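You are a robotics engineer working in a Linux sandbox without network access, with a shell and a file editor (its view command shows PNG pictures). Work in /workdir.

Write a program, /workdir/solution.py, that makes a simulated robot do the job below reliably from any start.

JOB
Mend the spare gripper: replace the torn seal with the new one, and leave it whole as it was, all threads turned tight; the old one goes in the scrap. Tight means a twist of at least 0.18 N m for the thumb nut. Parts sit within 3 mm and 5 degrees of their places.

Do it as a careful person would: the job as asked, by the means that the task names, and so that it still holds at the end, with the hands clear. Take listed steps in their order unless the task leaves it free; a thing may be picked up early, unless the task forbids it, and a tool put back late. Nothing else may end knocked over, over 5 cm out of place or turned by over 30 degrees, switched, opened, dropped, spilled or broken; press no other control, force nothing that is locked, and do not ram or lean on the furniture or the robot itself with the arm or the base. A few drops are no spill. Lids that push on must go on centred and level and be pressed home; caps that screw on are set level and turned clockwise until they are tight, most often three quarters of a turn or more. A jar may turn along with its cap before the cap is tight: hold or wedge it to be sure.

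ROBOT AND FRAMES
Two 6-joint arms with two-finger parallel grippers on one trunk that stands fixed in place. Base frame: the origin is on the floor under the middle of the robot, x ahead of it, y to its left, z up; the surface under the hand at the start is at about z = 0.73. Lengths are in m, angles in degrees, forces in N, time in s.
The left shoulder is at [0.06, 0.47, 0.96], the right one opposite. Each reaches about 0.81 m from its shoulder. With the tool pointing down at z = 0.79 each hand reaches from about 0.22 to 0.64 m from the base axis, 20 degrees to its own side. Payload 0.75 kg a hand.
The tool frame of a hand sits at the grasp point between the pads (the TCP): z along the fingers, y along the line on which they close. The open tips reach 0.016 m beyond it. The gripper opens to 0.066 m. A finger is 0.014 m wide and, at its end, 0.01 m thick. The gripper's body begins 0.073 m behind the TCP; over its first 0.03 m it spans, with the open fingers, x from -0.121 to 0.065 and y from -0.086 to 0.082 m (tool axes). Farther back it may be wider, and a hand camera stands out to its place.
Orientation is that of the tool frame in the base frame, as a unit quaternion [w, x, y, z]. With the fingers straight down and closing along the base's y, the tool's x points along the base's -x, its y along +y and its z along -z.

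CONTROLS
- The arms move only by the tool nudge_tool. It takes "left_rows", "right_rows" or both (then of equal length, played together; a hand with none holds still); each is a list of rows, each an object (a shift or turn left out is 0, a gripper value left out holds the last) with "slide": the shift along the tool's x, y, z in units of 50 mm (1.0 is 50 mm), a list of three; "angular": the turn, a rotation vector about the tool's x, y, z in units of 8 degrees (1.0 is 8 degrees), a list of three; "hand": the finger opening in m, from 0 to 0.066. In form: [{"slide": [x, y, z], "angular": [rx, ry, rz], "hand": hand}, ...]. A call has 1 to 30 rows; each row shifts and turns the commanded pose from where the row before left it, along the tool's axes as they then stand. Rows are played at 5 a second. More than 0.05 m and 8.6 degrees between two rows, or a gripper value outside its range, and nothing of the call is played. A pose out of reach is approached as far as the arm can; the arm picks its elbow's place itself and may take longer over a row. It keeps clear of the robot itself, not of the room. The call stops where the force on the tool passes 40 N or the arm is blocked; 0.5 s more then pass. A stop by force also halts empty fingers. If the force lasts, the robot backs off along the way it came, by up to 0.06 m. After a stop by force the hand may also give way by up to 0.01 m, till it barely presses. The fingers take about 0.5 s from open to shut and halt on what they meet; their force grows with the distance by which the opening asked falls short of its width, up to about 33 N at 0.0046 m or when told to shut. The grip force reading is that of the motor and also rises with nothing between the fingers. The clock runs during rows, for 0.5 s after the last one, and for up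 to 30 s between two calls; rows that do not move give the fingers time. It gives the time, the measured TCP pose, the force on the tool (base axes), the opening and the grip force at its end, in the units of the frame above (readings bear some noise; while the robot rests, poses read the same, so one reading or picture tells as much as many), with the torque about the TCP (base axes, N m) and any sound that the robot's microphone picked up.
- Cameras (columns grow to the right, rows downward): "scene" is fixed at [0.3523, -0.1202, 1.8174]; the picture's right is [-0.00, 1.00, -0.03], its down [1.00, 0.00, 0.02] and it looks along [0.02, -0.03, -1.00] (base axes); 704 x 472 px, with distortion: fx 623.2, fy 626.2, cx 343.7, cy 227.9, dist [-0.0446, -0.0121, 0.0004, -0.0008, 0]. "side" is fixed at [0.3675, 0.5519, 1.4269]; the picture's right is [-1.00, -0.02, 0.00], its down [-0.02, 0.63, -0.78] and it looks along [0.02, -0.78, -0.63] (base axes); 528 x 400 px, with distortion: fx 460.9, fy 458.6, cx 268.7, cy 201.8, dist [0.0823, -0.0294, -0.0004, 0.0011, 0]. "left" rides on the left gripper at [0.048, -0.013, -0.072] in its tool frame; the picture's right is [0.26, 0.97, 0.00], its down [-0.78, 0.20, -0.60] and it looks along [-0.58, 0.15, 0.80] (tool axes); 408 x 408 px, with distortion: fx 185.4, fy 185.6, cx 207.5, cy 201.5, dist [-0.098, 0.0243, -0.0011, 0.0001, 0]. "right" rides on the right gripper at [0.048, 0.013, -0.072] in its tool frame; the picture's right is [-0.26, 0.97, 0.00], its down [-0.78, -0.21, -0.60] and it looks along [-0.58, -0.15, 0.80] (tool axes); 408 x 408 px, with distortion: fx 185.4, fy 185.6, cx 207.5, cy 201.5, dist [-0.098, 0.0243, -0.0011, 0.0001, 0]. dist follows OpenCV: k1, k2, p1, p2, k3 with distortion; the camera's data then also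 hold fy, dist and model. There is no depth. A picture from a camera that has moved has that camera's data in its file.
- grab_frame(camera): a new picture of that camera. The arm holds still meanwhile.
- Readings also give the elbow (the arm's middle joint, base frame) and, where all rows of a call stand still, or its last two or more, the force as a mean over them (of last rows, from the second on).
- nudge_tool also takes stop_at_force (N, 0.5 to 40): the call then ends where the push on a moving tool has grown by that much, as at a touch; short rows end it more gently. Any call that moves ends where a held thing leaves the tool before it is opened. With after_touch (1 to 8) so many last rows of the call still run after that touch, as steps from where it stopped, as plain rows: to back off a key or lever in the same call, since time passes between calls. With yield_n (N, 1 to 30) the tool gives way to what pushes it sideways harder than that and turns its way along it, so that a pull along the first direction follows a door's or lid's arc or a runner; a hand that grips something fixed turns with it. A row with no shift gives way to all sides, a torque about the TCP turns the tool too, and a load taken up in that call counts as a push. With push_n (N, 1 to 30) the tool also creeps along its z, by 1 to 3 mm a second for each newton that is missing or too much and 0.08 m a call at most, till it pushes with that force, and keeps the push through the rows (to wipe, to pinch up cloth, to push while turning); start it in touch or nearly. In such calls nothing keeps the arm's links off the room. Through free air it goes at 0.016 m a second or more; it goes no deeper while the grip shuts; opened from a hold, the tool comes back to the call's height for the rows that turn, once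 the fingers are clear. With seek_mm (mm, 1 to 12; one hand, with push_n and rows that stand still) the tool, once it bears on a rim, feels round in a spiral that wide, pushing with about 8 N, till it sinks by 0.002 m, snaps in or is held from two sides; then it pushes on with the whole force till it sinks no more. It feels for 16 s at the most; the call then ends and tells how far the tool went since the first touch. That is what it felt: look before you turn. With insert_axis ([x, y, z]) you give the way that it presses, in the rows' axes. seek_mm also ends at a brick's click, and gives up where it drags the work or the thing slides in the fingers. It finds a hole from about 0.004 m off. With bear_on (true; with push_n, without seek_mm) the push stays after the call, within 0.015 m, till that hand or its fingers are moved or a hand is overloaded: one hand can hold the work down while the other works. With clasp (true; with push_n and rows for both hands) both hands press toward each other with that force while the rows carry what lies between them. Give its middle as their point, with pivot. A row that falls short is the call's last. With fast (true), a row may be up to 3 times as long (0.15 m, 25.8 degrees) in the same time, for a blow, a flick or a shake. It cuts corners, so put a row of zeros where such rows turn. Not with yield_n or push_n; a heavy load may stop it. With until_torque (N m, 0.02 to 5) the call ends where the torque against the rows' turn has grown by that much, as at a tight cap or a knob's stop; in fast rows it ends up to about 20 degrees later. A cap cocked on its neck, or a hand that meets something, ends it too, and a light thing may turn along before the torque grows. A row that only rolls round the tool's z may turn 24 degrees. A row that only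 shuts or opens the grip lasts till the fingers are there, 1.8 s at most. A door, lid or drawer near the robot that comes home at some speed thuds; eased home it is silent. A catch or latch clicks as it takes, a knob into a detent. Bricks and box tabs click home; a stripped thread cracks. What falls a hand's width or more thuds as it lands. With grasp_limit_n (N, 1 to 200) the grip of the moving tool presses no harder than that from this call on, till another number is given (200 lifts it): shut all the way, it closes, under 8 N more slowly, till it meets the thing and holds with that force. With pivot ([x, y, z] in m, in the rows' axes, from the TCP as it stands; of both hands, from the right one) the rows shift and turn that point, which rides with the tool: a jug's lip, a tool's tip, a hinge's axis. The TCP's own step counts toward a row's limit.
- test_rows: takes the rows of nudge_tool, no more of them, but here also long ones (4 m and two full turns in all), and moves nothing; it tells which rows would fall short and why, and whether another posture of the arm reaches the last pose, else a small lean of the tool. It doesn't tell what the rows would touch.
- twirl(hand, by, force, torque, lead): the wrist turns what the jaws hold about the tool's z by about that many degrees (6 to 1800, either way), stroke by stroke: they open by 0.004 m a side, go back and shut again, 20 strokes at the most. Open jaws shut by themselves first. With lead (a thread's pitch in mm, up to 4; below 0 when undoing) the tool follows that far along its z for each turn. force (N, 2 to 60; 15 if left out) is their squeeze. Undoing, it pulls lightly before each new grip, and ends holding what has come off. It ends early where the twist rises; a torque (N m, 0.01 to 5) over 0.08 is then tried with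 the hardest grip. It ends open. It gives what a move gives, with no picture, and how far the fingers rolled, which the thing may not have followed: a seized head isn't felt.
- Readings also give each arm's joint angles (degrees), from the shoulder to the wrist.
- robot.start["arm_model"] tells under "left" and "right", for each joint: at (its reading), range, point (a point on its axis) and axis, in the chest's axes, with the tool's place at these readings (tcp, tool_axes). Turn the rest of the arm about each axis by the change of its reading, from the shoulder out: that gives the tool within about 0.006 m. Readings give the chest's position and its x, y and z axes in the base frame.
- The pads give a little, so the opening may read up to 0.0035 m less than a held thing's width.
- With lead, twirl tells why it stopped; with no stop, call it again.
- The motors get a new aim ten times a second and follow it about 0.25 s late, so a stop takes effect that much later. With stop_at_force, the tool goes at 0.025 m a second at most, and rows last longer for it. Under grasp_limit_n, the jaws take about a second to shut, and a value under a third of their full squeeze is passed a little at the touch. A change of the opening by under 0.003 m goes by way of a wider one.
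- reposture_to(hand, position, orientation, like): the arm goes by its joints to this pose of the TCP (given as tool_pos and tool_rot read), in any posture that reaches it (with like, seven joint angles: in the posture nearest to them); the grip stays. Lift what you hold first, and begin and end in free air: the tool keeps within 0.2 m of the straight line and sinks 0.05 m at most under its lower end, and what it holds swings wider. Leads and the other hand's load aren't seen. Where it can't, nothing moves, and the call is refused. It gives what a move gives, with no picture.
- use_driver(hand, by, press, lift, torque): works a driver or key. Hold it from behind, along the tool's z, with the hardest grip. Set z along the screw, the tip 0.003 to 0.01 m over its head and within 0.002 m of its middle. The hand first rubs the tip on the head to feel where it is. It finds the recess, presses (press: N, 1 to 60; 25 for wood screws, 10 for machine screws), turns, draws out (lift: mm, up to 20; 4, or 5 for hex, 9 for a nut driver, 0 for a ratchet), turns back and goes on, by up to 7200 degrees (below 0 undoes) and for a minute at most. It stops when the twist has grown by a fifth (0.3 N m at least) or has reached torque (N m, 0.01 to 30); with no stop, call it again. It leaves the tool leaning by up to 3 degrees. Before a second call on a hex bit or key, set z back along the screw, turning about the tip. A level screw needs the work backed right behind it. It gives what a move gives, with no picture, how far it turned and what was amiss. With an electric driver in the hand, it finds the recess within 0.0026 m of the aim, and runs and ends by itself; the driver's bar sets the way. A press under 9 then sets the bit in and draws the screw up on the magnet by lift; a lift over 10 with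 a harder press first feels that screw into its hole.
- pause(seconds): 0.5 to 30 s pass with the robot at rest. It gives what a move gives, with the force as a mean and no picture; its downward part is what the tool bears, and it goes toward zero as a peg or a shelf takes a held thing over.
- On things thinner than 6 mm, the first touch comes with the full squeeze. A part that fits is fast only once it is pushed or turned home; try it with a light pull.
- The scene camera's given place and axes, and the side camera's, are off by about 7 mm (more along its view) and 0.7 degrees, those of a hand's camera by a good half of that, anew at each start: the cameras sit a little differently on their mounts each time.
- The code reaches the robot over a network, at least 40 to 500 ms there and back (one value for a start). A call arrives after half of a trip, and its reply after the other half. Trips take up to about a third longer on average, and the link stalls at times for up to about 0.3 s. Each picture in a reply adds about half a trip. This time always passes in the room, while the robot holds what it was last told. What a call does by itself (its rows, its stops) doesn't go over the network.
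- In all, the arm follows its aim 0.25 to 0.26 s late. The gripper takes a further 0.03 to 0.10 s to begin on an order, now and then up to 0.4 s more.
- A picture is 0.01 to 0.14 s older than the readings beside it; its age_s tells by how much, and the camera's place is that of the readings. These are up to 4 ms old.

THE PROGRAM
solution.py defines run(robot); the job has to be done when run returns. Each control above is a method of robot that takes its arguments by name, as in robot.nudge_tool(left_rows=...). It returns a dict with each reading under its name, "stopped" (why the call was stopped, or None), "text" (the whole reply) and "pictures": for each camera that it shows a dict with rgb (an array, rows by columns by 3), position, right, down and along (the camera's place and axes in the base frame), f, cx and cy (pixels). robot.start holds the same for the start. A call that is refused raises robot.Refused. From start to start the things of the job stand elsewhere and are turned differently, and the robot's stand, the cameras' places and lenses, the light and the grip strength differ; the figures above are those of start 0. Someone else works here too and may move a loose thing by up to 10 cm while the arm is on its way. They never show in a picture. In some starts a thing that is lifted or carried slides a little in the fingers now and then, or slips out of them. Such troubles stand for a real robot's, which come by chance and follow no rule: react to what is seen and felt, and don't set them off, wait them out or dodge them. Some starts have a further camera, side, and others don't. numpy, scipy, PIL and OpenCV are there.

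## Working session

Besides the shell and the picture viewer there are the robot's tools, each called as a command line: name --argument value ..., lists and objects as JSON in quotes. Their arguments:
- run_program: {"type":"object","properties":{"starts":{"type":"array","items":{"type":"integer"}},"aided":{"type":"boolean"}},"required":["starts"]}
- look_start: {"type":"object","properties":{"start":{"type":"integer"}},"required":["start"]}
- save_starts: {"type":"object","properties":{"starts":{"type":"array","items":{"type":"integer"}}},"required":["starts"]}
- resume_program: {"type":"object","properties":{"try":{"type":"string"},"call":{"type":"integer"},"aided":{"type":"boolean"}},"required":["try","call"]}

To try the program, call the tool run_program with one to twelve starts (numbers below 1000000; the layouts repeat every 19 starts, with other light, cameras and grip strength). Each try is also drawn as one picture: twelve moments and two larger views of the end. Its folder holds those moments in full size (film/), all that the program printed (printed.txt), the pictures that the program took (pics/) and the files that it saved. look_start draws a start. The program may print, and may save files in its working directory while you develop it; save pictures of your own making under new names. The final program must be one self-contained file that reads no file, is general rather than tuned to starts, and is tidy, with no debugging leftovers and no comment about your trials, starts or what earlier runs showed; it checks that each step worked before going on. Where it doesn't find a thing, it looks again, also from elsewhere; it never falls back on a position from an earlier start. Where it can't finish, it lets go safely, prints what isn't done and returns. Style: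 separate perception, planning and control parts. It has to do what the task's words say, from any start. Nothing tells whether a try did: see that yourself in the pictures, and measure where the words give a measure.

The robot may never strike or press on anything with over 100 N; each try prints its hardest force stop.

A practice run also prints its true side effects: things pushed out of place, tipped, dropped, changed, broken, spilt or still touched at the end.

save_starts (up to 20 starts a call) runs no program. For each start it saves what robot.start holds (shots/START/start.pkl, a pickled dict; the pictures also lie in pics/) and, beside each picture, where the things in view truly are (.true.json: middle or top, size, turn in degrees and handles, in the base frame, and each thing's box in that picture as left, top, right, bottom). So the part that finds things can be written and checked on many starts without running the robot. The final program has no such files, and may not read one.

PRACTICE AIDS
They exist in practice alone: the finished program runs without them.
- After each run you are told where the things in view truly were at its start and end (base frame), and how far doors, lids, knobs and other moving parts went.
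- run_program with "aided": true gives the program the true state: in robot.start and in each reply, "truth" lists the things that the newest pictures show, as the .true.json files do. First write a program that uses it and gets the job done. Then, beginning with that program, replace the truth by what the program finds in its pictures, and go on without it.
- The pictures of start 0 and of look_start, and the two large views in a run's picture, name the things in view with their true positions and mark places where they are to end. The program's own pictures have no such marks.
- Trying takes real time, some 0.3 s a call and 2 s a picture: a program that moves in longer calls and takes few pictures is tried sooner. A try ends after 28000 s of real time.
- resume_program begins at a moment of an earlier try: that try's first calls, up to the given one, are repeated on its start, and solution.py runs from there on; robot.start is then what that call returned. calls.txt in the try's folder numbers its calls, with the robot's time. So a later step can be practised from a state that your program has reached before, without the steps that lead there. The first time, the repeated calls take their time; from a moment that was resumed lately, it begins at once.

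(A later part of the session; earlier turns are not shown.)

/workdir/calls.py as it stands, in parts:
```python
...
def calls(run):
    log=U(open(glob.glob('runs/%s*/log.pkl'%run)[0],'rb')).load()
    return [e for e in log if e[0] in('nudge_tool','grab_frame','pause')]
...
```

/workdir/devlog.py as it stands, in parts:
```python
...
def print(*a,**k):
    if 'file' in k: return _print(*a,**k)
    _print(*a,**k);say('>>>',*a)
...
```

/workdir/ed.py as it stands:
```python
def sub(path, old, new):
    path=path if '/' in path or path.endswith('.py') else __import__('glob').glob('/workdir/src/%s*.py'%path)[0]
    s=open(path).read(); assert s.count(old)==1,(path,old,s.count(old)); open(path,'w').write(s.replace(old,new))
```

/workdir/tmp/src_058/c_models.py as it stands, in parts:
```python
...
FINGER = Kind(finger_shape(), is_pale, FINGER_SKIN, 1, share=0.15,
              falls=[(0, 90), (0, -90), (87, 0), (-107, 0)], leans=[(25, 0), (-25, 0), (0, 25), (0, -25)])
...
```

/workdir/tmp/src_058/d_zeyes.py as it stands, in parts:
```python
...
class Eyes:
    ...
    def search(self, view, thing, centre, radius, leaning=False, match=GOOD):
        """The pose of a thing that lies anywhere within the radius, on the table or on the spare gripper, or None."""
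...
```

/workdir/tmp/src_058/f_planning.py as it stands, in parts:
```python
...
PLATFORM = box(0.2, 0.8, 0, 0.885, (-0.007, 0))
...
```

View /workdir/tmp/m.png

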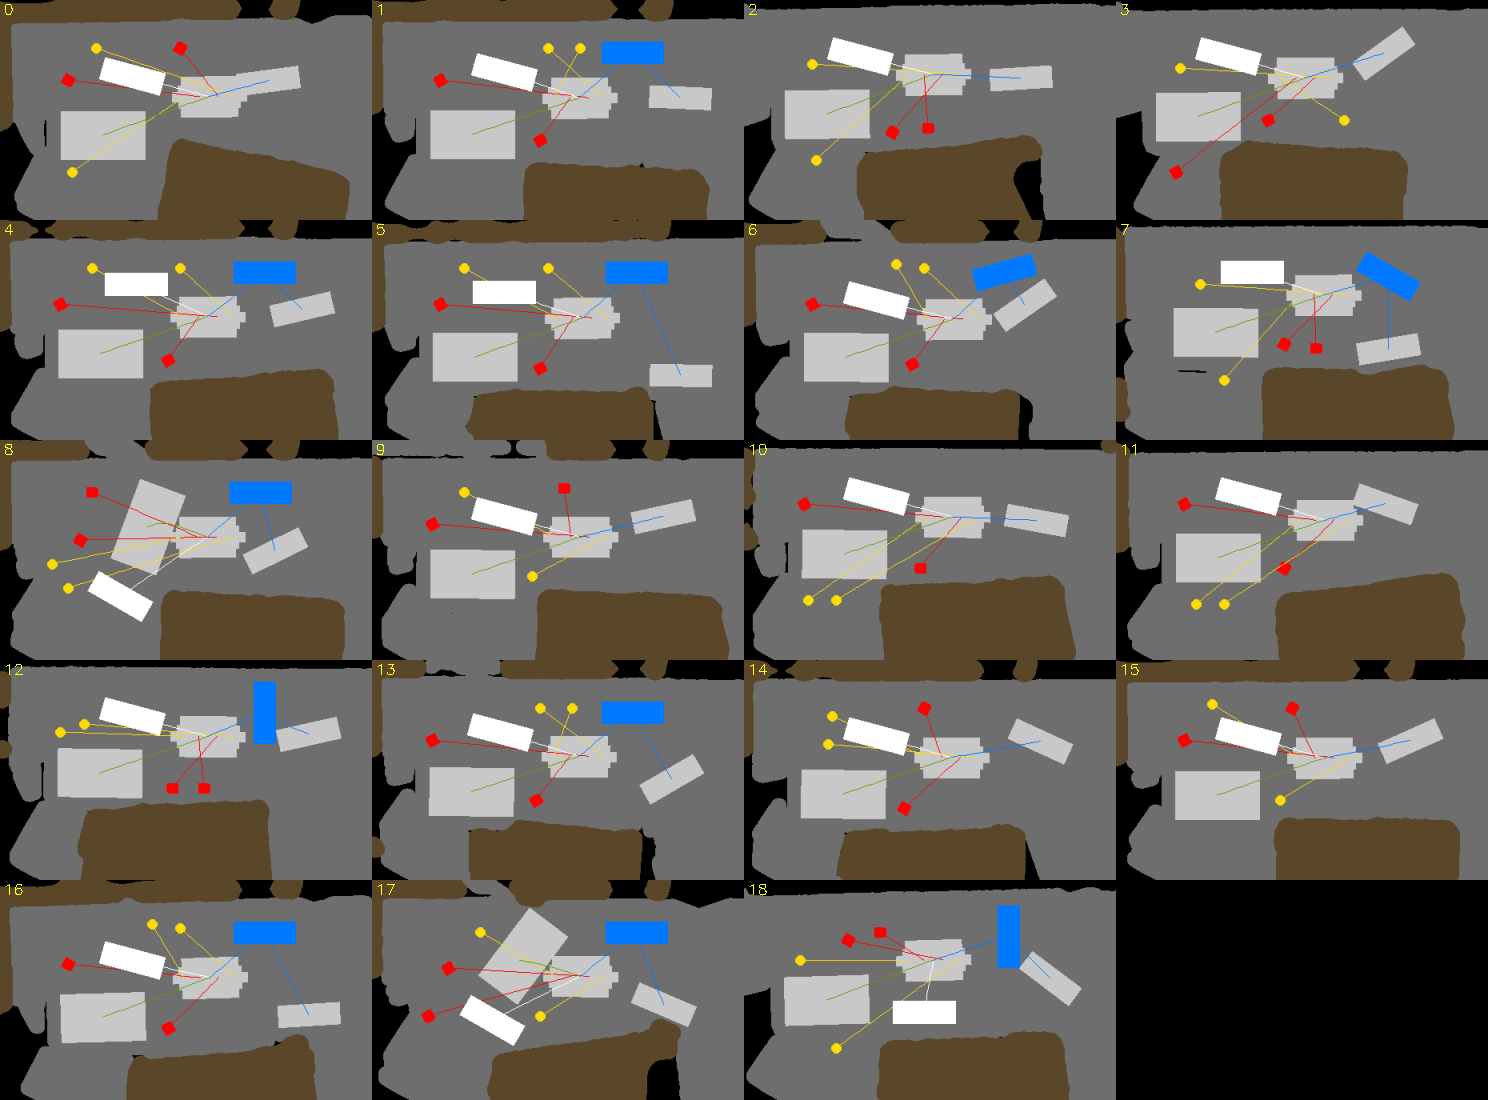

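```bash
cd /workdir; cat > t81.py <<'EOF'
import re,glob,numpy as np,collections
D=collections.defaultdict(list)
for f in sorted(glob.glob('runs/*/dev.txt')):
    for l in open(f):
        m=re.search(r'MONKEY dropped (.*) at \((\S+) (\S+) (\S+) yaw.*v \[(.*?)\] now (.*)',l)
        if m:
            now=eval(m[6]);p=np.array([float(m[2]),float(m[3])]);v=np.array(m[5].split(),float)
            D[m[1]].append((f.split('/')[1],p.round(),float(m[4]),v,now))
for k,v in D.items():
    print('==',k,len(v))
    for r,p,z,vv,now in v:
        print(' ',r,p,'z%.0f'%z,'v',vv,[([int(c) for c in c3],t) for c3,t in now])
EOF
python3 t81.py | cut -c1-170
```

```text
== thumb nut 81
  025_start38 [412. -62.] z137 v [-0.   -0.   -0.01] [([-223, -188, -722], 0), ([297, -422, 8], 0)]
  025_start40 [ 337. -443.] z54 v [-0.01 -0.04 -0.02] [([582, -477, 8], 0), ([342, -432, 8], 0)]
  025_start40 [ 359. -115.] z154 v [ 0.    0.   -0.02] [([364, -117, 145], 0), ([342, -432, 8], 0)]
  025_start41 [ 351. -367.] z105 v [-0.01 -0.04 -0.03] [([353, -355, 8], 0), ([364, -243, 139], 0)]
  025_start41 [ 359. -296.] z150 v [-0.02 -0.04 -0.03] [([353, -355, 8], 0), ([359, -282, 8], 0)]
  025_start41 [ 358. -260.] z164 v [ 0.01  0.04 -0.02] [([357, -315, 8], 180), ([358, -280, 8], 0)]
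  025_start42 [ 382. -102.] z169 v [0.07 0.08 0.07] [([277, -87, 8], 180), ([273, -149, 8], 0)]
  025_start43 [ 336. -169.] z126 v [-0.03 -0.02 -0.03] [([345, -161, 8], 0), ([414, -193, 139], 0)]
  025_start43 [ 320. -221.] z95 v [-0.02  0.   -0.03] [([345, -161, 8], 0), ([330, -221, 8], 0)]
  025_start44 [417. -64.] z154 v [ 0.   -0.    0.03] [([414, -67, 145], 0), ([414, -193, 139], 0)]
  025_start44 [387. -99.] z176 v [-0.02 -0.01 -0.01] [([389, -93, 139], 0), ([414, -193, 139], 0)]
  025_start44 [ 419. -189.] z153 v [ 0.   -0.    0.03] [([287, -212, 8], 0), ([414, -193, 145], 0)]
  025_start46 [410. -77.] z173 v [ 0.01 -0.02  0.04] [([389, -33, 12], 90), ([414, -193, 139], 0)]
  033_start1 [415. -70.] z163 v [ 0.02  0.02 -0.01] []
  033_start10 [ 331. -440.] z21 v [-0.   -0.    0.03] [([335, -441, 8], 0), ([572, -422, 8], 0)]
  033_start10 [360. -66.] z139 v [ 0.   -0.01  0.  ] [([552, 282, 12], 90), ([572, -422, 8], 0)]
  033_start10 [ 291. -202.] z138 v [ 0.01 -0.15  0.01] [([242, 21, 8], 0), ([572, -422, 8], 0)]
  033_start10 [ 303. -275.] z96 v [ 0.01 -0.14 -0.04] [([297, -219, 8], 0), ([572, -422, 8], 0)]
  033_start13 [390. -96.] z178 v [-0.03 -0.02 -0.  ] [([402, -82, 139], 0), ([414, -193, 139], 0)]
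  033_start15 [ 502. -208.] z89 v [-0.03  0.04  0.11] [([520, -236, 8], 0), ([282, -410, 8], 0)]
  033_start15 [ 487. -182.] z114 v [-0.04  0.08  0.11] [([512, -226, 8], 0), ([282, -410, 8], 0)]
  033_start15 [413. -67.] z162 v [-0.  0.  0.] [([353, -124, 12], 90), ([282, -410, 8], 0)]
  033_start17 [ 508. -339.] z84 v [ 0.   -0.05 -0.03] [([514, -326, 8], 0), ([414, -193, 139], 0)]
  033_start17 [ 409. -193.] z160 v [ 0.   -0.    0.04] [([514, -326, 8], 0), ([414, -193, 145], 0)]
  033_start17 [ 474. -216.] z128 v [ 0.01 -0.01 -0.03] [([514, -326, 8], 0), ([368, -339, 12], 0)]
  033_start3 [ 362. -120.] z197 v [-0.01 -0.04  0.02] [([364, -117, 145], 0), ([364, -243, 139], 0)]
  033_start3 [ 366. -112.] z153 v [ 0.   -0.    0.03] [([364, -117, 145], 0), ([364, -243, 139], 0)]
  033_start3 [ 350. -207.] z195 v [-0.    0.1   0.04] [([336, -392, 8], 0), ([361, -452, 8], 0)]
  033_start5 [ 328. -172.] z113 v [-0.03 -0.02 -0.03] [([344, -166, 8], 180), ([414, -193, 139], 0)]
  033_start8 [410. -67.] z158 v [ 0.   -0.    0.04] [([414, -67, 145], 0), ([414, -193, 139], 0)]
  033_start8 [ 379. -163.] z173 v [-0.02 -0.04 -0.  ] [([389, -143, 139], 0), ([414, -193, 139], 0)]
  033_start8 [ 457. -295.] z123 v [ 0.01 -0.04 -0.02] [([317, -368, 8], 0), ([456, -281, 12], 0)]
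  033_start8 [ 449. -280.] z26 v [0.01 0.   0.04] [([317, -368, 8], 0), ([455, -281, 12], 0)]
  034_start20 [ 379. -440.] z-4 v [ 0.  0. -0.] [([383, -438, 8], 0), ([414, -193, 139], 0)]
  034_start22 [ 362. -182.] z180 v [-0.01 -0.04 -0.  ] [([362, -176, 139], 0), ([364, -243, 139], 0)]
  034_start22 [ 573. -489.] z2 v [0. 0. 0.] [([341, -495, 8], 0), ([569, -496, 8], 0)]
  034_start25 [ 312. -180.] z89 v [-0.02 -0.01 -0.02] [([313, -176, 8], 0), ([414, -193, 139], 0)]
  034_start27 [ 538. -276.] z132 v [ 0.02 -0.01 -0.05] [([512, -510, 8], 0), ([537, -271, 8], 0)]
  034_start28 [ 470. -177.] z146 v [ 0.   -0.03 -0.07] [([550, -175, 12], 90), ([414, -193, 139], 0)]
  034_start28 [ 415. -190.] z159 v [ 0.   -0.    0.03] [([550, -175, 12], 90), ([414, -193, 145], 0)]
  034_start30 [ 496. -251.] z120 v [ 0.01 -0.04 -0.02] [([539, -236, 8], 0), ([364, -193, 139], 0)]
  034_start33 [ 295. -214.] z16 v [-0.   -0.    0.02] [([295, -217, 8], 0), ([294, -137, 8], 0)]
  034_start33 [ 412. -193.] z140 v [ 0.  0. -0.] [([414, -67, 139], 0), ([414, -193, 145], 0)]
  034_start55 [ 317. -378.] z38 v [-0.03 -0.02 -0.03] [([530, -206, 8], 0), ([331, -361, 8], 0)]
  034_start55 [ 506. -187.] z82 v [-0.03  0.04  0.1 ] [([526, -204, 8], 0), ([331, -361, 8], 0)]
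  053_start0 [ 503. -326.] z114 v [ 0.03 -0.06 -0.02] [([289, -413, 8], 0), ([492, -314, 12], 0)]
  053_start0 [ 493. -309.] z18 v [-0.    0.    0.02] [([289, -413, 8], 0), ([492, -314, 12], 0)]
  053_start0 [ 572. -424.] z58 v [ 0.06 -0.1   0.02] [([289, -413, 8], 0), ([538, -380, 12], 0)]
  053_start0 [410. -64.] z147 v [ 0.    0.   -0.02] [([414, -67, 145], 0), ([598, -477, 8], 0)]
  053_start18 [ 368. -241.] z166 v [-0.02  0.04 -0.  ] [([364, -117, 139], 0), ([374, -257, 139], 0)]
  053_start19 [ 301. -248.] z1 v [ 0.    0.   -0.01] [([301, -247, 8], 0), ([414, -193, 139], 0)]
  053_start19 [ 332. -340.] z77 v [-0.02 -0.03 -0.02] [([301, -247, 8], 0), ([341, -327, 8], 0)]
  053_start2 [ 340. -390.] z84 v [-0.01 -0.05 -0.03] [([300, -542, 8], 0), ([364, -243, 139], 0)]
  053_start2 [ 435. -316.] z130 v [ 0.02 -0.03 -0.02] [([300, -542, 8], 0), ([429, -310, 8], 0)]
  053_start2 [ 340. -238.] z175 v [-0.02  0.13  0.05] [([337, -285, 8], 0), ([429, -310, 8], 0)]
  053_start2 [ 339. -387.] z34 v [ 0.02 -0.06 -0.  ] [([396, -412, 12], 48), ([429, -310, 8], 0)]
  053_start21 [ 342. -344.] z121 v [-0.01 -0.04 -0.02] [([328, -288, 8], 180), ([364, -243, 139], 0)]
  053_start21 [ 331. -491.] z-1 v [-0.01 -0.   -0.01] [([328, -288, 8], 180), ([333, -494, 8], 0)]
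  053_start37 [ 366. -238.] z161 v [ 0.    0.   -0.01] [([364, -117, 139], 0), ([364, -243, 145], 0)]
  053_start7 [ 348. -210.] z174 v [-0.01 -0.04  0.  ] [([356, -188, 155], 0), ([364, -193, 139], 0)]
  053_start7 [ 357. -201.] z169 v [-0.   -0.01  0.02] [([544, -187, 12], 90), ([364, -193, 145], 0)]
  053_start7 [ 331. -439.] z1 v [ 0.    0.   -0.02] [([544, -187, 12], 90), ([338, -439, 8], 0)]
  054_start12 [ 294. -430.] z14 v [-0.   -0.01 -0.03] [([554, -499, 8], 0), ([298, -426, 8], 0)]
  054_start21 [ 359. -114.] z156 v [-0.    0.    0.02] [([364, -117, 145], 0), ([364, -243, 139], 0)]
  054_start21 [ 355. -174.] z177 v [-0.01 -0.05  0.  ] [([357, -139, 143], 90), ([364, -243, 139], 0)]
  054_start21 [ 333. -326.] z147 v [-0.01 -0.1  -0.06] [([379, -385, 8], 0), ([364, -243, 139], 0)]
  054_start31 [ 334. -443.] z1 v [-0. -0. -0.] [([336, -440, 8], 0), ([364, -193, 139], 0)]
  054_start31 [359. -70.] z144 v [-0.   -0.   -0.01] [([364, -67, 145], 0), ([359, -501, 8], 0)]
  054_start31 [ 359. -196.] z139 v [ 0.01  0.   -0.  ] [([364, -67, 139], 0), ([364, -193, 145], 0)]
  054_start35 [ 411. -199.] z169 v [-0.01 -0.02  0.01] [([291, -215, 8], 0), ([414, -193, 145], 0)]
  054_start35 [ 295. -413.] z25 v [-0.04 -0.11 -0.08] [([291, -215, 8], 0), ([414, -193, 145], 0)]
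  054_start35 [ 403. -212.] z163 v [-0.03 -0.04 -0.01] [([291, -215, 8], 0), ([357, -376, 12], 90)]
  054_start35 [414. -60.] z144 v [-0.  0.  0.] [([425, -65, 144], 66), ([364, -376, 12], 90)]
  054_start45 [ 328. -440.] z-1 v [-0.    0.   -0.01] [([579, -387, 8], 0), ([336, -439, 8], 0)]
  054_start47 [ 444. -111.] z172 v [ 0.01 -0.03 -0.01] [([438, -100, 139], 0), ([414, -193, 139], 0)]
  054_start48 [ 347. -275.] z134 v [-0.01 -0.04 -0.03] [([351, -257, 8], 0), ([364, -193, 139], 0)]
  054_start48 [ 346. -336.] z92 v [-0.02 -0.05 -0.04] [([351, -257, 8], 0), ([349, -316, 8], 0)]
  054_start48 [ 349. -431.] z-3 v [-0.    0.   -0.01] [([353, -431, 8], 0), ([349, -316, 8], 0)]
  054_start48 [364. -67.] z150 v [ 0.    0.   -0.02] [([364, -67, 145], 0), ([349, -316, 8], 0)]
  054_start53 [ 288. -212.] z-0 v [0. 0. 0.] [([286, -211, 8], 0), ([414, -193, 139], 0)]
  054_start53 [ 317. -150.] z98 v [-0.04  0.04 -0.06] [([286, -211, 8], 0), ([333, -157, 8], 0)]
== torn seal 10
  025_start38 [ 622. -480.] z17 v [ 0.02 -0.01 -0.04] [([615, -485, 5], 0)]
  025_start43 [ 479. -414.] z58 v [-0.05 -0.03  0.06] [([507, -401, 9], 0)]
  034_start22 [ 398. -442.] z76 v [ 0.   -0.04 -0.03] [([403, -437, 29], 57)]
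  034_start27 [ 399. -287.] z14 v [ 0.01  0.01 -0.01] [([401, -287, 9], 0)]
  034_start30 [ 459. -398.] z12 v [ 0.01  0.   -0.01] [([454, -402, 9], 0)]
  034_start33 [ 516. -403.] z8 v [-0.    0.   -0.01] [([519, -401, 9], 0)]
  034_start55 [ 367. -282.] z6 v [-0.    0.   -0.01] [([376, -281, 9], 0)]
  053_start18 [ 463. -444.] z29 v [ 0.03  0.   -0.06] [([446, -449, 9], 0)]
  053_start21 [ 455. -444.] z9 v [-0.    0.   -0.01] [([455, -449, 9], 0)]
  054_start12 [ 374. -234.] z174 v [ 0.02 -0.13 -0.  ] [([498, -235, 22], 12)]
== cover plate 19
  025_start40 [ 289. -360.] z17 v [-0.  0.  0.] [([292, -360, 4], 0)]
  033_start13 [ 348. -321.] z14 v [-0.    0.   -0.02] [([358, -318, 4], 0)]
  033_start5 [ 414. -122.] z144 v [-0.  0.  0.] [([414, -129, 126], 0)]
  034_start20 [ 415. -131.] z159 v [ 0.    0.   -0.02] [([414, -129, 126], 0)]
  034_start20 [ 414. -134.] z167 v [ 0.   -0.    0.04] [([414, -130, 126], 0)]
  034_start25 [ 423. -124.] z156 v [-0.  0. -0.] [([414, -131, 126], 0)]
  034_start27 [ 551. -389.] z2 v [ 0.   -0.   -0.01] [([555, -389, 4], 0)]
  034_start28 [ 331. -330.] z4 v [ 0.    0.   -0.01] [([336, -330, 4], 0)]
  034_start30 [ 369. -129.] z137 v [-0.  0.  0.] [([363, -131, 126], 0)]
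  034_start33 [ 361. -299.] z100 v [-0.03 -0.05 -0.16] [([391, -317, 4], 0)]
  053_start12 [ 305. -296.] z123 v [-0.03 -0.09 -0.1 ] [([302, -231, 28], 90)]
  053_start18 [ 501. -209.] z6 v [ 0.    0.   -0.01] [([494, -215, 4], 0)]
  053_start18 [ 368. -176.] z144 v [ 0.  0. -0.] [([364, -180, 126], 0)]
  053_start19 [ 498. -249.] z142 v [-0.09  0.11  0.05] [([536, -307, 34], 0)]
  053_start21 [ 357. -178.] z154 v [-0.  0. -0.] [([364, -181, 126], 0)]
  053_start37 [ 502. -231.] z3 v [ 0.    0.   -0.01] [([499, -237, 4], 0)]
  053_start7 [ 289. -319.] z6 v [ 0.01  0.01 -0.02] [([302, -318, 4], 0)]
  054_start21 [ 300. -361.] z5 v [ 0.    0.   -0.01] [([303, -362, 4], 0)]
  054_start53 [ 416. -129.] z138 v [-0.  0.  0.] [([414, -129, 126], 0)]
== finger 9
  025_start42 [ 458. -191.] z154 v [ 0.09 -0.05 -0.03] [([386, -502, 39], 0), ([433, -271, 12], 93)]
  025_start43 [ 296. -198.] z33 v [-0.07 -0.04 -0.14] [([532, -225, 39], 0), ([284, -126, 12], 93)]
  033_start10 [ 368. -138.] z177 v [-0.06  0.06  0.03] [([493, -243, 9], 107), ([496, -145, 39], 0)]
  033_start13 [ 409. -111.] z182 v [ 0.   -0.    0.04] [([414, -107, 172], 0), ([414, -153, 171], 0)]
  033_start13 [ 430. -462.] z57 v [ 0.02 -0.    0.05] [([385, -484, 13], 87), ([414, -153, 171], 0)]
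  033_start15 [ 355. -169.] z11 v [-0.   -0.03 -0.  ] [([344, -148, 39], 0), ([295, -196, 39], 0)]
  033_start5 [ 370. -171.] z153 v [-0.07 -0.05 -0.03] [([541, -244, 39], 0), ([317, -135, 9], 107)]
  033_start8 [ 409. -133.] z232 v [ 0.   -0.04  0.1 ] [([286, -117, 12], 93), ([414, -153, 171], 0)]
  054_start53 [ 337. -306.] z5 v [-0.   -0.03 -0.  ] [([334, -292, 39], 0), ([521, -229, 39], 0)]
== new seal 18
  025_start43 [ 411. -124.] z139 v [ 0.   -0.01  0.  ] [([414, -131, 117], 0)]
  033_start1 [298.   0.] z17 v [-0.    0.   -0.01] [([296, 3, 5], 0)]
  033_start5 [ 414. -120.] z154 v [ 0.    0.   -0.02] [([414, -130, 117], 0)]
  034_start20 [299.  -0.] z17 v [-0.03 -0.03 -0.03] [([304, 9, 5], 0)]
  034_start25 [ 418. -125.] z143 v [-0.    0.01 -0.  ] [([414, -130, 117], 0)]
  034_start25 [ 419. -124.] z148 v [-0.   -0.   -0.01] [([414, -130, 117], 0)]
  034_start27 [436.  34.] z70 v [-0.03  0.01  0.04] [([449, 37, 19], 0)]
  034_start28 [ 411. -129.] z108 v [-0.    0.   -0.02] [([414, -131, 117], 0)]
  034_start30 [ 372. -127.] z136 v [ 0.    0.01 -0.  ] [([364, -131, 117], 0)]
  034_start55 [300.  10.] z-0 v [ 0.    0.   -0.02] [([305, 8, 5], 0)]
  053_start19 [369.  35.] z22 v [-0.01  0.01 -0.  ] [([374, 27, 19], 0)]
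  054_start12 [ 360. -132.] z135 v [-0.    0.01 -0.  ] [([364, -131, 117], 0)]
  054_start12 [ 360. -134.] z143 v [ 0.  0. -0.] [([363, -130, 117], 0)]
  054_start31 [344. -93.] z178 v [ 0.02 -0.05 -0.  ] [([249, 12, 27], 90)]
  054_start45 [ 357. -131.] z152 v [ 0. -0. -0.] [([364, -130, 117], 0)]
  054_start47 [376.  14.] z153 v [ 0.02 -0.06  0.1 ] [([371, 35, 19], 0)]
  054_start47 [388. -24.] z177 v [ 0.02 -0.06  0.04] [([368, 27, 19], 0)]
  054_start47 [ 411. -128.] z160 v [-0.    0.   -0.02] [([395, -133, 139], 106)]
```

```bash
cd /workdir; python3 - <<'EOF'
from ed import sub
sub('f_planning','''    """Spots cost more the longer the ways to and from them are, and the more they are in other things' ways."""
''','''    """Spots cost more the longer the ways to and from them are, and the more they are in other things' ways. A finger
    should not stand where it could topple over the table's edge."""
''')
sub('f_planning','''np.maximum(out - 0.33, 0)
    for other in bench.things:''','''np.maximum(out - 0.33, 0)
    cost += 6 * (kind is FINGER) * np.maximum(PLATFORM[:, 0].max() + 0.135 - spots[:, 0], 0)
    for other in bench.things:''')
EOF
time OMP_NUM_THREADS=1 OPENBLAS_NUM_THREADS=1 python3 t80.py
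```

```text
0 f(371 -479|0.38 L0) f(291 -201|0.55 L0) n(280 -410|0.50 L0) n(600 -470|0.46 L0) p(360 -320|0.62 L0) 3s
1 f(371 -479|0.35 L0) f(521 -231|0.34 L0) n(290 -210|0.20 L0) n(290 -130|0.46 L0) p(350 -320|0.46 L0) s(300 0|0.42 L0) 3s
2 f(501 -279|0.26 L0) f(490 -191|0.28 L0) n(330 -480|0.34 L0) n(570 -470|0.29 L0) p(310 -360|0.48 L0) 3s
3 f(471 -271|0.36 L0) f(599 -501|0.49 L0) n(340 -490|0.32 L0) n(470 -80|0.58 L0) p(310 -370|0.45 L0) 4s
4 f(381 -499|0.36 L0) f(521 -231|0.34 L0) n(290 -200|0.21 L0) n(290 -420|0.46 L0) p(330 -310|0.49 L0) s(300 10|0.38 L0) 3s
5 f(381 -479|0.36 L0) f(541 -231|0.31 L0) n(290 -210|0.20 L0) n(290 -420|0.44 L0) p(350 -320|0.48 L0) s(300 10|0.65 L10) 4s
6 f(381 -479|0.37 L0) f(531 -231|0.33 L0) n(290 -200|0.19 L0) n(280 -270|0.42 L0) p(370 -320|0.54 L0) s(300 0|0.45 L10) 3s
7 f(481 -231|0.28 L0) f(490 -151|0.34 L0) n(330 -440|0.37 L0) n(570 -380|0.32 L0) p(300 -310|0.50 L0) s(310 30|0.86 L10) 5s
8 f(421 -449|0.33 L0) f(499 -511|0.48 L0) n(310 -380|0.34 L0) n(300 -450|0.45 L0) p(560 -350|0.38 L0) s(300 0|0.47 L0) 5s
9 f(381 -499|0.38 L0) f(510 -261|0.52 L0) n(290 -200|0.20 L0) n(300 -420|0.43 L0) p(330 -310|0.50 L0) 2s
10 f(490 -209|0.32 L0) f(329 -501|0.42 L0) n(570 -420|0.31 L0) n(570 -490|0.39 L0) p(310 -320|0.52 L0) 4s
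11 f(491 -231|0.29 L0) f(329 -481|0.36 L0) n(580 -380|0.34 L0) n(580 -450|0.36 L0) p(310 -320|0.48 L0) 4s
12 f(490 -219|0.33 L0) f(329 -501|0.43 L0) n(550 -520|0.50 L0) n(290 -430|0.58 L0) p(300 -310|0.58 L0) s(300 10|0.68 L0) 7s
13 f(371 -499|0.38 L0) f(521 -241|0.32 L0) n(290 -230|0.34 L0) n(290 -150|0.46 L0) p(350 -330|0.51 L0) s(300 0|0.44 L0) 4s
14 f(541 -249|0.33 L0) f(379 -501|0.36 L0) n(290 -200|0.20 L0) n(290 -420|0.45 L0) p(330 -310|0.49 L0) 3s
15 f(371 -479|0.37 L0) f(521 -231|0.38 L0) n(290 -210|0.20 L0) n(290 -130|0.45 L0) p(330 -320|0.45 L0) 3s
16 f(541 -229|0.28 L0) f(379 -481|0.36 L0) n(290 -200|0.19 L0) n(280 -270|0.42 L0) p(370 -320|0.55 L0) s(300 10|0.50 L0) 4s
17 f(391 -459|0.31 L0) f(509 -511|0.47 L0) n(510 -230|0.30 L0) n(300 -380|0.39 L0) p(520 -350|0.43 L0) s(300 10|0.57 L0) 4s
18 f(331 -369|0.17 L0) f(329 -501|0.30 L0) n(590 -420|0.30 L0) n(590 -490|0.37 L0) p(500 -200|0.31 L0) s(310 10|0.42 L0) 6s
real	0m44.870s
user	1m21.726s
sys	0m0.983s
```

View /workdir/tmp/m.png

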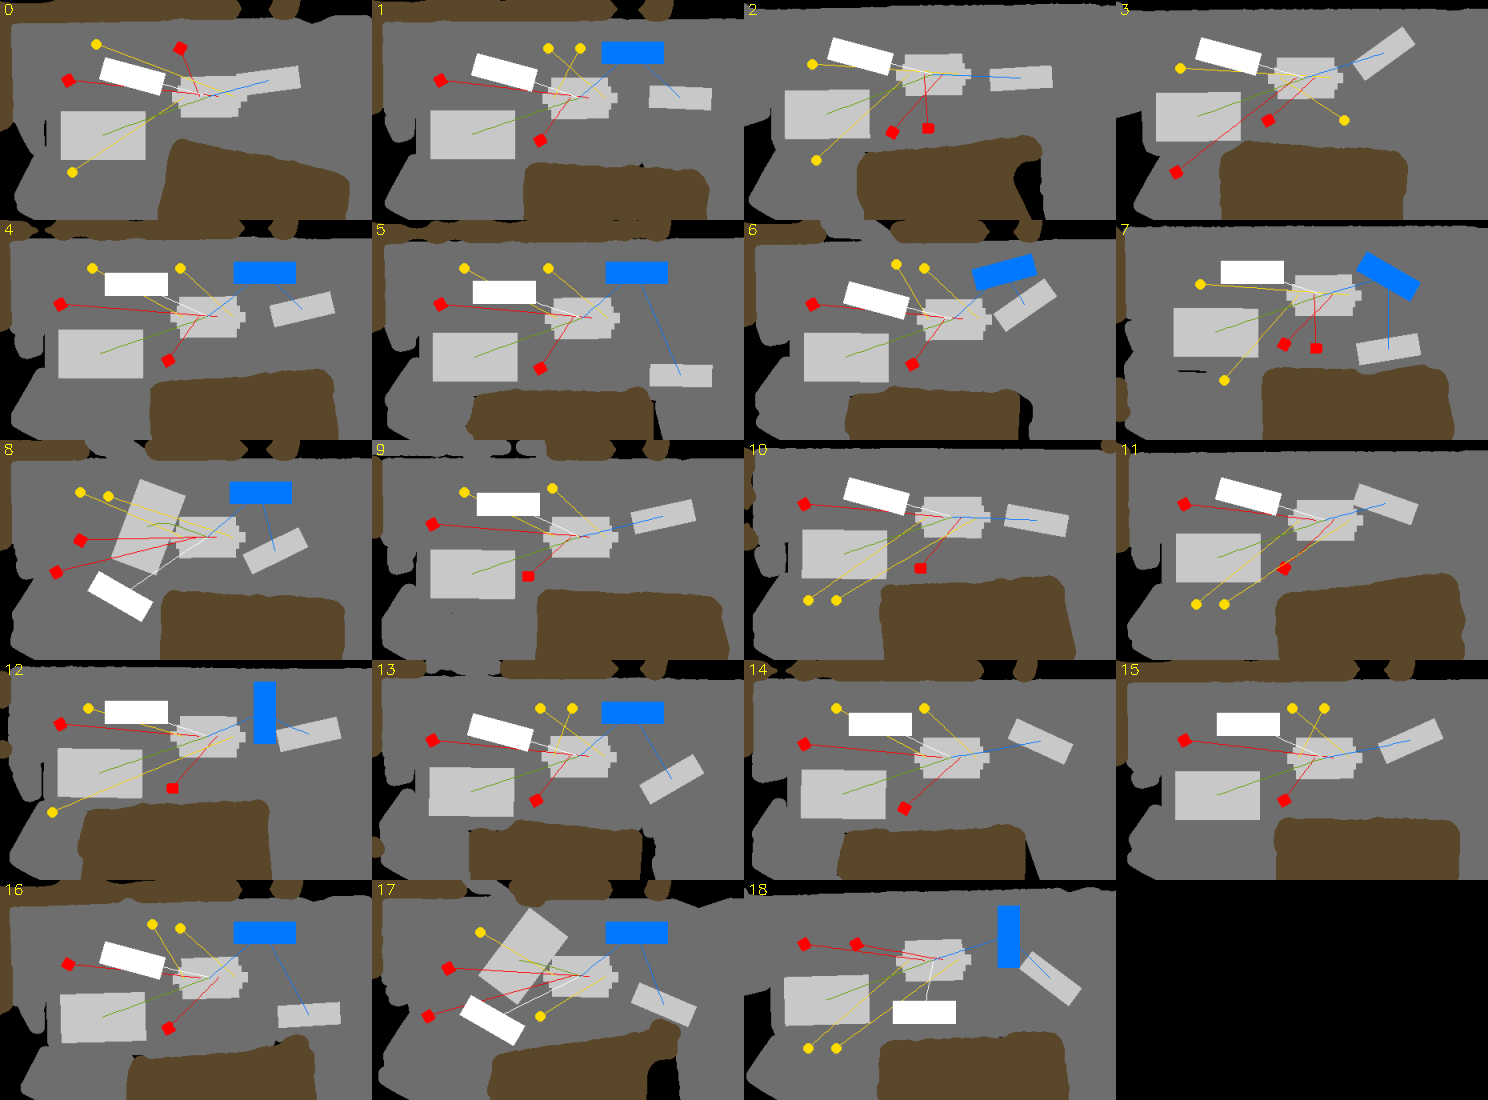

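```bash
cd /workdir; python3 - <<'EOF'
from ed import sub
sub('f_planning','''cost += 6 * (kind is FINGER) * np.maximum(PLATFORM[:, 0].max() + 0.135 - spots[:, 0], 0)''','''cost += 12 * (kind is FINGER) * np.maximum(PLATFORM[:, 0].max() + 0.115 - spots[:, 0], 0)''')
EOF
OMP_NUM_THREADS=1 OPENBLAS_NUM_THREADS=1 python3 t80.py; grep -v "s nudge_tool$\|s grab_frame$" runs/058_start174/calls.txt runs/058_start180/calls.txt runs/055_start170/calls.txt | head; grep -h -B6 -A3 "  ! .*[0-9] N" runs/04[67]*/dev.txt runs/039*/dev.txt runs/05[34]*/dev.txt | cut -c1-200 | head -70
```

```text
0 f(371 -479|0.38 L0) f(291 -201|0.54 L0) n(280 -410|0.50 L0) n(600 -470|0.46 L0) p(360 -320|0.62 L0) 3s
1 f(371 -479|0.35 L0) f(521 -231|0.34 L0) n(290 -210|0.20 L0) n(290 -130|0.46 L0) p(350 -320|0.46 L0) s(300 0|0.42 L0) 4s
2 f(501 -279|0.26 L0) f(490 -191|0.28 L0) n(330 -480|0.34 L0) n(570 -470|0.29 L0) p(310 -360|0.48 L0) 3s
3 f(471 -271|0.36 L0) f(599 -501|0.49 L0) n(340 -490|0.32 L0) n(470 -80|0.58 L0) p(310 -370|0.45 L0) 4s
4 f(381 -499|0.36 L0) f(521 -231|0.34 L0) n(290 -200|0.21 L0) n(290 -420|0.46 L0) p(330 -310|0.49 L0) s(300 10|0.38 L0) 3s
5 f(381 -479|0.36 L0) f(541 -231|0.31 L0) n(290 -210|0.20 L0) n(290 -420|0.44 L0) p(350 -320|0.48 L0) s(300 10|0.65 L10) 4s
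6 f(381 -479|0.37 L0) f(531 -231|0.33 L0) n(290 -200|0.19 L0) n(280 -270|0.42 L0) p(370 -320|0.54 L0) s(300 0|0.45 L10) 3s
7 f(481 -231|0.28 L0) f(490 -151|0.34 L0) n(330 -440|0.37 L0) n(570 -380|0.32 L0) p(300 -310|0.50 L0) s(310 30|0.86 L10) 5s
8 f(421 -449|0.33 L0) f(309 -421|0.44 L0) n(540 -480|0.33 L0) n(480 -520|0.41 L0) p(560 -350|0.40 L0) s(300 0|0.47 L0) 5s
9 f(381 -499|0.38 L0) f(510 -261|0.52 L0) n(290 -200|0.20 L0) n(300 -420|0.43 L0) p(330 -310|0.50 L0) 2s
10 f(490 -209|0.32 L0) f(329 -501|0.42 L0) n(570 -420|0.31 L0) n(570 -490|0.39 L0) p(310 -320|0.52 L0) 4s
11 f(491 -231|0.29 L0) f(329 -481|0.36 L0) n(580 -380|0.34 L0) n(580 -450|0.36 L0) p(310 -320|0.48 L0) 4s
12 f(490 -219|0.33 L0) f(490 -141|0.46 L0) n(330 -440|0.34 L0) n(350 -500|0.45 L0) p(310 -320|0.47 L0) s(300 10|0.68 L0) 5s
13 f(371 -499|0.38 L0) f(521 -241|0.32 L0) n(290 -230|0.34 L0) n(290 -150|0.46 L0) p(350 -330|0.51 L0) s(300 0|0.44 L0) 4s
14 f(541 -249|0.33 L0) f(379 -501|0.36 L0) n(290 -200|0.20 L0) n(290 -420|0.45 L0) p(330 -310|0.49 L0) 3s
15 f(371 -479|0.37 L0) f(521 -231|0.38 L0) n(290 -210|0.20 L0) n(290 -130|0.45 L0) p(330 -320|0.45 L0) 2s
16 f(541 -229|0.28 L0) f(379 -481|0.36 L0) n(290 -200|0.19 L0) n(280 -270|0.42 L0) p(370 -320|0.55 L0) s(300 10|0.50 L0) 4s
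17 f(391 -459|0.31 L0) f(509 -511|0.47 L0) n(510 -230|0.30 L0) n(300 -380|0.39 L0) p(520 -350|0.43 L0) s(300 10|0.57 L0) 4s
18 f(321 -389|0.17 L0) f(329 -511|0.31 L0) n(590 -420|0.30 L0) n(280 -300|0.33 L0) p(500 -200|0.30 L0) s(310 10|0.42 L0) 5s
 131  326   roll -310 q5 -155 twist 0.003 (413.8 -192.8 152.2 yaw -167 lean 1) F [-1.8 -2.3 -0.4] w 24.7
 134  332   grip 0.0 tool (414.3 -192.9 152.6 yaw -117 lean 1) part  F [2.5 2.7 0.3] w 24.6
 135  336   roll -310 q5 -155 twist 0.019 (413.8 -192.9 152.9 yaw -167 lean 1) F [ 0.   0.4 -0.3] w 24.6
 136  338   sink -8.0 tool (415.5 -192.2 160.1 yaw -167 lean 2) part  F [ 2.   1.4 -1.2] w 24.6
 138  346   went right (278.4 -410.7 28.5 yaw 30 lean 0) miss [-1.61 -0.68 -0.84] F [-0.2  0.  -1.5]
 140  351   let go (282.9 -409.2 -1.0 yaw 120 tilt 1) F [-3.3 -2.6 15.4]
 141  352   ! stopped in row 1 (right hand): the force on the tool passed its limit at 40 N (the readings are from after the stop); the commanded pose is now the measured one None
 142  354   sink -1.5 tool (286.2 -408.6 19.1 yaw 30 lean 2) part  F [1.6 0.5 0.8] w 30.2
 143  355   grip 34.5 tool (285.7 -408.7 19.0 yaw 30 lean 2) part  F [-1.4 -0.1  1.1] w 34.1
 145  358   locate p15 thumb nut (282.4 -409.5 -1.4 yaw 0 tilt 0) m0.96/n53 m0.61/n72 [-0.4 -0.3 -0.4 | 0.0 0.0 0.0] 
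--
 201  509 CHECKPOINT 07
 201  509 BRING cover plate seat
 201  509  plan NONE 0.0s
 201  509  push right Claw (307.4 -230.5 26.3 yaw 174 tilt 78) (296.0 -293.2 45.5 yaw -0 lean 12) (257.9 -331.4 45.5 yaw -0 lean 12) 7.1s
 202  523   went right (302.7 -300.3 89.1 yaw 0 lean 12) miss [ 0.03 -0.48 -0.41] F [ 1.1 -0.3 -0.1]
 203  523   locate p28 cover plate (310.4 -236.2 26.4 yaw 174 tilt 83) m0.84/n155 [-0.9 5.4 -3.4 | -0.1 5.2 -0.4] true-bel [-3.95  4.76  1.07] tilt 90
 204  526   ! stopped in row 10 (right hand): the force on the tool passed its limit at 40 N (the readings are from after the stop); the commanded pose is now the measured one None
 205  529 >>> trying again: the cover plate cannot be pushed that way
 205  529  plan NONE 0.0s
 205  529  push right Claw (310.4 -236.2 26.4 yaw 174 tilt 83) (298.9 -298.9 44.5 yaw -0 lean 12) (260.7 -337.1 44.5 yaw -0 lean 12) 7.5s
--
 137  324  plan right  cost 0.43 from (416.1 -187.5 135.7 yaw 1 tilt 0) tool (416.1 -187.5 156.2 yaw 46 lean 0) to (290.0 -420.0 -1.5 yaw 120 tilt 0) tool (290.0 -420.0 19.0 yaw 30 lean 0) 1.0s
 138  330   went right (416.3 -188.1 197.6 yaw 46 lean 0) miss [ 0.14 -0.65 -0.1 ] F [ 1.   0.4 -0.1]
 139  330   stand p17 right True m0.91/n268 innov [0.7 0.3 -0.9 | -0.3 0.1 -0.0] 0.1s
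 139  330   locate p17 thumb nut (415.8 -187.5 136.3 yaw 0 tilt 0) m0.85/n53 [-0.1 -0.1 0.0 | 0.0 0.0 -1.4] true-bel [-1.8  -5.52  0.74] tilt 0
 143  338   settle True 1 miss [0.3 -0.1 -0.7 | -0.4 0.6 0.1]
 145  341   grip 0.0 tool (415.7 -185.8 152.8 yaw -117 lean 0) part  F [ 0.   0.  -0.5] w 24.2
 146  344   ! stopped in row 9 (right hand): the force on the tool passed its limit at 40 N (the readings are from after the stop); the commanded pose is now the measured one None
 146  344   roll -310 q5 18 twist 0.005 (396.4 -190.3 152.6 yaw 21 lean 4) F [-4.7 -3.   1. ] w 0.3
 147  346   sink -8.0 tool (396.5 -189.8 157.5 yaw 21 lean 3) part  F [ 1.2  1.7 -1.4] w 0.3
 150  351   !! MONKEY dropped thumb nut at (295.4 -412.7 24.8 yaw 119 tilt 1) v [-0.04 -0.11 -0.08] now [([291.0, -215.0, 8.0], 0), ([414.0, -193.0, 145.0], 0)]
--
 228  507 >>> trying again: there is no way to take the new seal
 229  514   went right (409.5 -130.0 271.4 yaw -0 lean 0) miss [-1.8  -1.42  2.61] F [-5.  -4.7 -1.9]
 230  514   search p36 new seal (True,) (271.8 -138.5 -10.7 yaw 10 tilt 4) m0.97/n153 m0.96/n152 m0.96/n151 true-bel [ 5.08  0.24 10.7 ] tilt 0 2.7s
 230  514  plan right  cost 2.20 from (271.8 -138.5 3.8 yaw 10 tilt 4) tool (284.4 -207.4 19.4 yaw 100 lean 27) to (650.0 -370.0 5.6 yaw -15 tilt 0) tool (631.7 -438.3 17.3 yaw 75 lean 30) 0.6s
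 231  522   went right (288.8 -226.2 58.3 yaw 100 lean 27) miss [-0.4   2.14 -3.61] F [ 1.9  1.5 -1.2]
 232  522   locate p37 new seal (274.4 -136.1 -1.1 yaw 9 tilt 0) m0.91/n204 [2.7 1.5 9.8 | 3.2 -1.5 -0.9] true-bel [ 2.61 -1.94  1.05] tilt 0
 234  527   ! stopped in row 7 (right hand): the force on the tool passed its limit at 52 N (the readings are from after the stop); the commanded pose is now the measured one None
 234  527 >>> trying again: the jaws met something on their way to the new seal
 236  531  plan NONE 0.1s
 236  531  push NONE 0.3s
--
 244  557   search p41 new seal (True,) None m0.97/n66 m0.98/n56 m0.95/n65  2.1s
 245  564   went right (214.3 26.1 283.1 yaw 24 lean 1) miss [0.24 2.77 4.32] F [-0.1  2.5  1.4]
 246  564   search p42 new seal (True,) (277.3 -140.1 -11.0 yaw 9 tilt 3) m0.92/n265 m0.92/n266 m0.92/n265 true-bel [-0.13  1.93 10.97] tilt 0 3.3s
 246  564  plan right  cost 2.83 from (277.3 -140.1 3.3 yaw 9 tilt 3) tool (288.4 -213.2 19.3 yaw 100 lean 37) to (310.0 -490.0 3.7 yaw 135 tilt 0) tool (362.7 -437.3 16.2 yaw -135 lean 40) 0.9s
 247  573   went right (287.1 -243.3 54.9 yaw 100 lean 37) miss [-4.41 -2.61 -0.71] F [-0.6  0.5  1. ]
 248  573   locate p43 new seal (274.3 -135.6 -1.0 yaw 9 tilt 0) m0.94/n139 [-1.9 4.5 10.3 | 2.7 1.9 0.2] true-bel [ 2.67 -2.4   1.  ] tilt 0
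 250  578   ! stopped in row 8 (right hand): the force on the tool passed its limit at 40 N (the readings are from after the stop); the commanded pose is now the measured one None
 250  578 >>> trying again: the jaws met something on their way to the new seal
 252  582  plan NONE 0.1s
 252  582  push NONE 0.3s
--
 336  823   hold p41 True m0.85/n105 [-0.1 0.1 0.2 | 0.0 0.0 -0.4] true-bel [-2.    0.49  1.46] tilt 0
 342  838   !! MONKEY dropped finger at (337.0 -306.1 5.3 yaw 0 tilt 0) v [-0.   -0.03 -0.  ] now [([334.0, -292.0, 39.0], 0), ([521.0, -229.0, 39.0], 0)]
 342  838 >>> trying again: the finger slipped out of the jaws
 345  848   went right (338.4 -344.7 199.6 yaw 0 lean 0) miss [2.66 1.16 0.04] F [-0.1  0.9  0.4]
 346  848   search p43 thumb nut (False,) (336.1 -317.2 -0.4 yaw 0 tilt 0) m1.00/n46 m0.70/n66 m0.66/n44 true-bel [-3.15 -0.77  0.41] tilt 0 1.4s
 346  848  plan right final cost 0.05 from (336.1 -317.2 -0.4 yaw 0 tilt 0) tool (336.1 -317.2 20.1 yaw -0 lean 0) to (417.0 -191.2 139.5 yaw 105 tilt 0) tool (417.0 -191.2 160.0 yaw 15 lean 0) 0.0s
 347  852   ! stopped in row 9 (right hand): the force on the tool passed its limit at 54 N (the readings are from after the stop); the commanded pose is now the measured one None
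 347  852 >>> trying again: the right hand met something on its way
 347  852  plan right final cost 0.05 from (336.1 -317.2 -0.4 yaw 0 tilt 0) tool (336.1 -317.2 20.1 yaw -45 lean 0) to (417.0 -191.2 136.8 yaw 45 tilt 0) tool (417.0 -191.2 157.3 yaw -45 lean 0) 0.0s
 348  855   ! stopped in row 8 (right hand): the force on the tool passed its limit at 42 N (the readings are from after the stop); the commanded pose is now the measured one None
 348  855 >>> trying again: the right hand met something on its way
 348  855  plan right final cost 0.05 from (336.1 -317.2 -0.4 yaw 0 tilt 0) tool (336.1 -317.2 20.1 yaw 30 lean 0) to (417.0 -191.2 136.8 yaw 135 tilt 0) tool (417.0 -191.2 157.3 yaw 45 lean 0) 0.0s
 349  858   ! stopped in row 10 (right hand): the force on the tool passed its limit at 41 N (the readings are from after the stop); the commanded pose is now the measured one None
 349  858 >>> trying again: the right hand met something on its way
 349  858  plan right final cost 0.06 from (336.1 -317.2 -0.4 yaw 0 tilt 0) tool (336.1 -317.2 20.1 yaw 90 lean 0) to (417.0 -191.2 136.8 yaw -165 tilt 0) tool (417.0 -191.2 157.3 yaw 105 lean 0) 0.0s
```

```bash
cd /workdir; python3 - <<'EOF'
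import re
for r in ('058_start174','055_start170','058_start181'):
    L=[l.split() for l in open('runs/%s/calls.txt'%r)];t=0;seg=[];out=[]
    for n,tt,_,name in L:
        if name=='grab_frame': out.append('%s:'%n+(','.join(seg) if len(seg)<16 else ','.join(seg[:4])+'..'+','.join(seg[-9:])));seg=[]
        else: seg.append('%.1f'%(float(tt)-t))
        t=float(tt)
    print(r);print('  '.join(o for o in out if ',' in o))
EOF
grep ">>>" runs/054_start53/dev.txt | cut -c1-120 | uniq -c -f3 | tail -22
```

```text
058_start174
11:7.0,0.9  14:4.8,4.3  19:6.7,4.7  29:2.7,2.9,1.3,6.7,1.3,2.4,2.1,1.3,3.3  41:2.5,2.9,1.5,1.3,6.2,2.3,2.3,1.1,3.3  89:2.5,2.3,1.5,1.5..1.4,3.7,2.1,6.7,6.4,2.3,2.1,2.1,2.7  92:8.7,1.3  138:2.5,2.3,1.5,1.5..1.4,3.7,2.1,6.9,1.9,2.4,1.7,1.8,2.7  150:2.6,1.5,2.3,1.3,5.7,2.3,2.1,2.2,2.7  157:2.4,2.4,1.8,6.0  163:3.3,2.3,2.2,1.9,2.7  170:2.5,2.3,1.3,5.0  179:2.6,2.2,5.7,1.5,2.1,3.1,1.6,2.9  186:2.6,2.1,1.3,5.4  198:2.6,1.5,1.5,2.2,5.8,1.5,2.1,5.7,2.7,1.3,2.7  205:2.6,2.4,1.3,5.8  212:2.8,1.6,2.1,5.8,1.1,2.9  277:2.5,2.3,1.5,1.5..1.5,1.5,1.1,1.3,1.2,1.0,0.9,1.3,2.7  280:6.9,1.8  285:2.5,2.4,1.2,5.0  292:2.9,1.6,2.1,5.7,1.3,2.9  353:2.5,2.3,1.5,1.6..1.5,1.1,1.3,1.7,0.9,0.9,0.9,1.5,2.7  356:7.0,2.5  361:2.5,2.9,1.4,6.7  369:2.8,1.6,2.1,5.7,2.5,1.3,3.3  372:7.0,2.5  379:2.5,2.9,1.5,1.5,1.3,5.6  388:2.9,1.5,1.5,1.5,2.1,2.6,1.3,3.3
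055_start170
13:4.5,4.2  18:6.8,4.4  27:2.3,2.8,1.1,5.8,2.2,1.9,1.2,3.2  38:2.3,2.7,1.2,5.2,2.1,2.0,1.1,3.2  86:2.2,2.2,1.3,1.4..1.2,3.6,1.9,6.7,5.0,2.1,1.8,1.1,2.6  135:2.2,2.2,1.3,1.4..1.2,3.6,1.9,6.6,4.5,2.2,2.0,1.1,2.6  148:2.2,2.4,1.1,5.8,2.4,1.7,0.8,1.9,1.0,2.6  155:2.3,2.1,1.2,5.8  161:3.1,2.3,1.7,1.2,2.7  164:6.1,4.4  173:2.4,2.2,1.1,4.6,2.2,1.7,1.2,2.5  176:4.9,5.0  181:2.3,2.0,1.1,5.5  192:2.4,1.4,1.9,5.6,1.4,1.3,2.0,2.9,2.5,2.5  199:2.5,2.0,0.9,4.8  207:2.4,1.4,1.9,2.0,2.6,2.4,2.5  214:2.4,2.0,1.2,5.6  221:2.7,1.9,5.6,5.6,1.1,2.6  284:2.2,2.2,1.4,1.3..0.7,1.4,1.0,1.1,1.0,0.8,0.8,1.3,2.6  291:2.4,2.2,1.1,4.8  298:2.7,1.4,1.9,5.6,1.1,2.6  358:2.3,2.1,1.4,1.3..0.7,1.2,1.0,1.1,1.4,0.8,0.8,1.3,2.6  366:2.6,1.3,2.8,1.1,4.4  373:2.5,1.9,5.6,2.4,1.5,3.2  380:2.3,2.8,1.1,4.6  388:2.4,1.4,1.9,5.6,2.4,1.6,3.1
058_start181
11:6.9,0.8  14:4.7,4.3  19:6.8,4.7  28:2.5,2.9,1.3,5.8,2.3,1.8,2.1,3.3  31:7.0,0.9  40:2.4,2.8,1.2,5.9,2.3,1.8,2.1,3.2  88:2.4,2.3,1.4,1.5..1.3,3.7,2.2,6.6,5.3,2.4,2.1,1.6,2.7  134:2.4,2.2,1.5,1.5..1.2,3.6,2.1,6.7,5.6,2.2,2.1,2.6,2.6  147:2.4,1.4,2.3,1.4,1.2,5.9,2.2,2.1,2.1,2.6  154:2.4,2.2,1.3,5.8  160:3.1,2.5,2.0,1.7,2.6  163:6.8,0.8  170:2.4,2.9,1.5,1.4,1.2,4.9  181:2.6,1.4,1.5,2.0,1.5,1.4,2.1,3.0,1.9,3.2  184:6.8,1.3  189:2.5,2.0,1.4,4.8  199:2.5,1.5,2.0,1.5,1.4,2.0,2.7,2.1,2.6  207:2.5,1.4,2.3,1.2,5.9  213:2.8,2.1,5.6,1.7,2.8  284:2.4,2.2,1.5,1.4..1.2,1.1,0.9,0.8,0.8,0.9,0.8,1.3,2.6  287:6.8,1.3  294:2.4,2.2,1.5,1.4,1.3,5.5  301:2.8,1.4,1.5,2.0,1.3,2.8  360:2.4,2.3,1.5,1.4..0.8,0.9,1.6,1.1,1.2,1.1,0.9,1.4,2.6  369:2.4,1.4,2.9,1.4,1.2,4.7  377:2.7,1.5,2.0,5.7,2.4,1.5,3.2  380:6.8,2.2  385:2.5,2.8,1.3,5.4  395:2.7,1.5,1.4,1.5,2.0,5.7,2.4,1.7,3.2
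      2   87  224 >>> trying again: the thumb nut slipped out of the jaws
      1  218  543 >>> trying again: the cover plate slipped out of the jaws
      1  342  838 >>> trying again: the finger slipped out of the jaws
      3  347  852 >>> trying again: the right hand met something on its way
```

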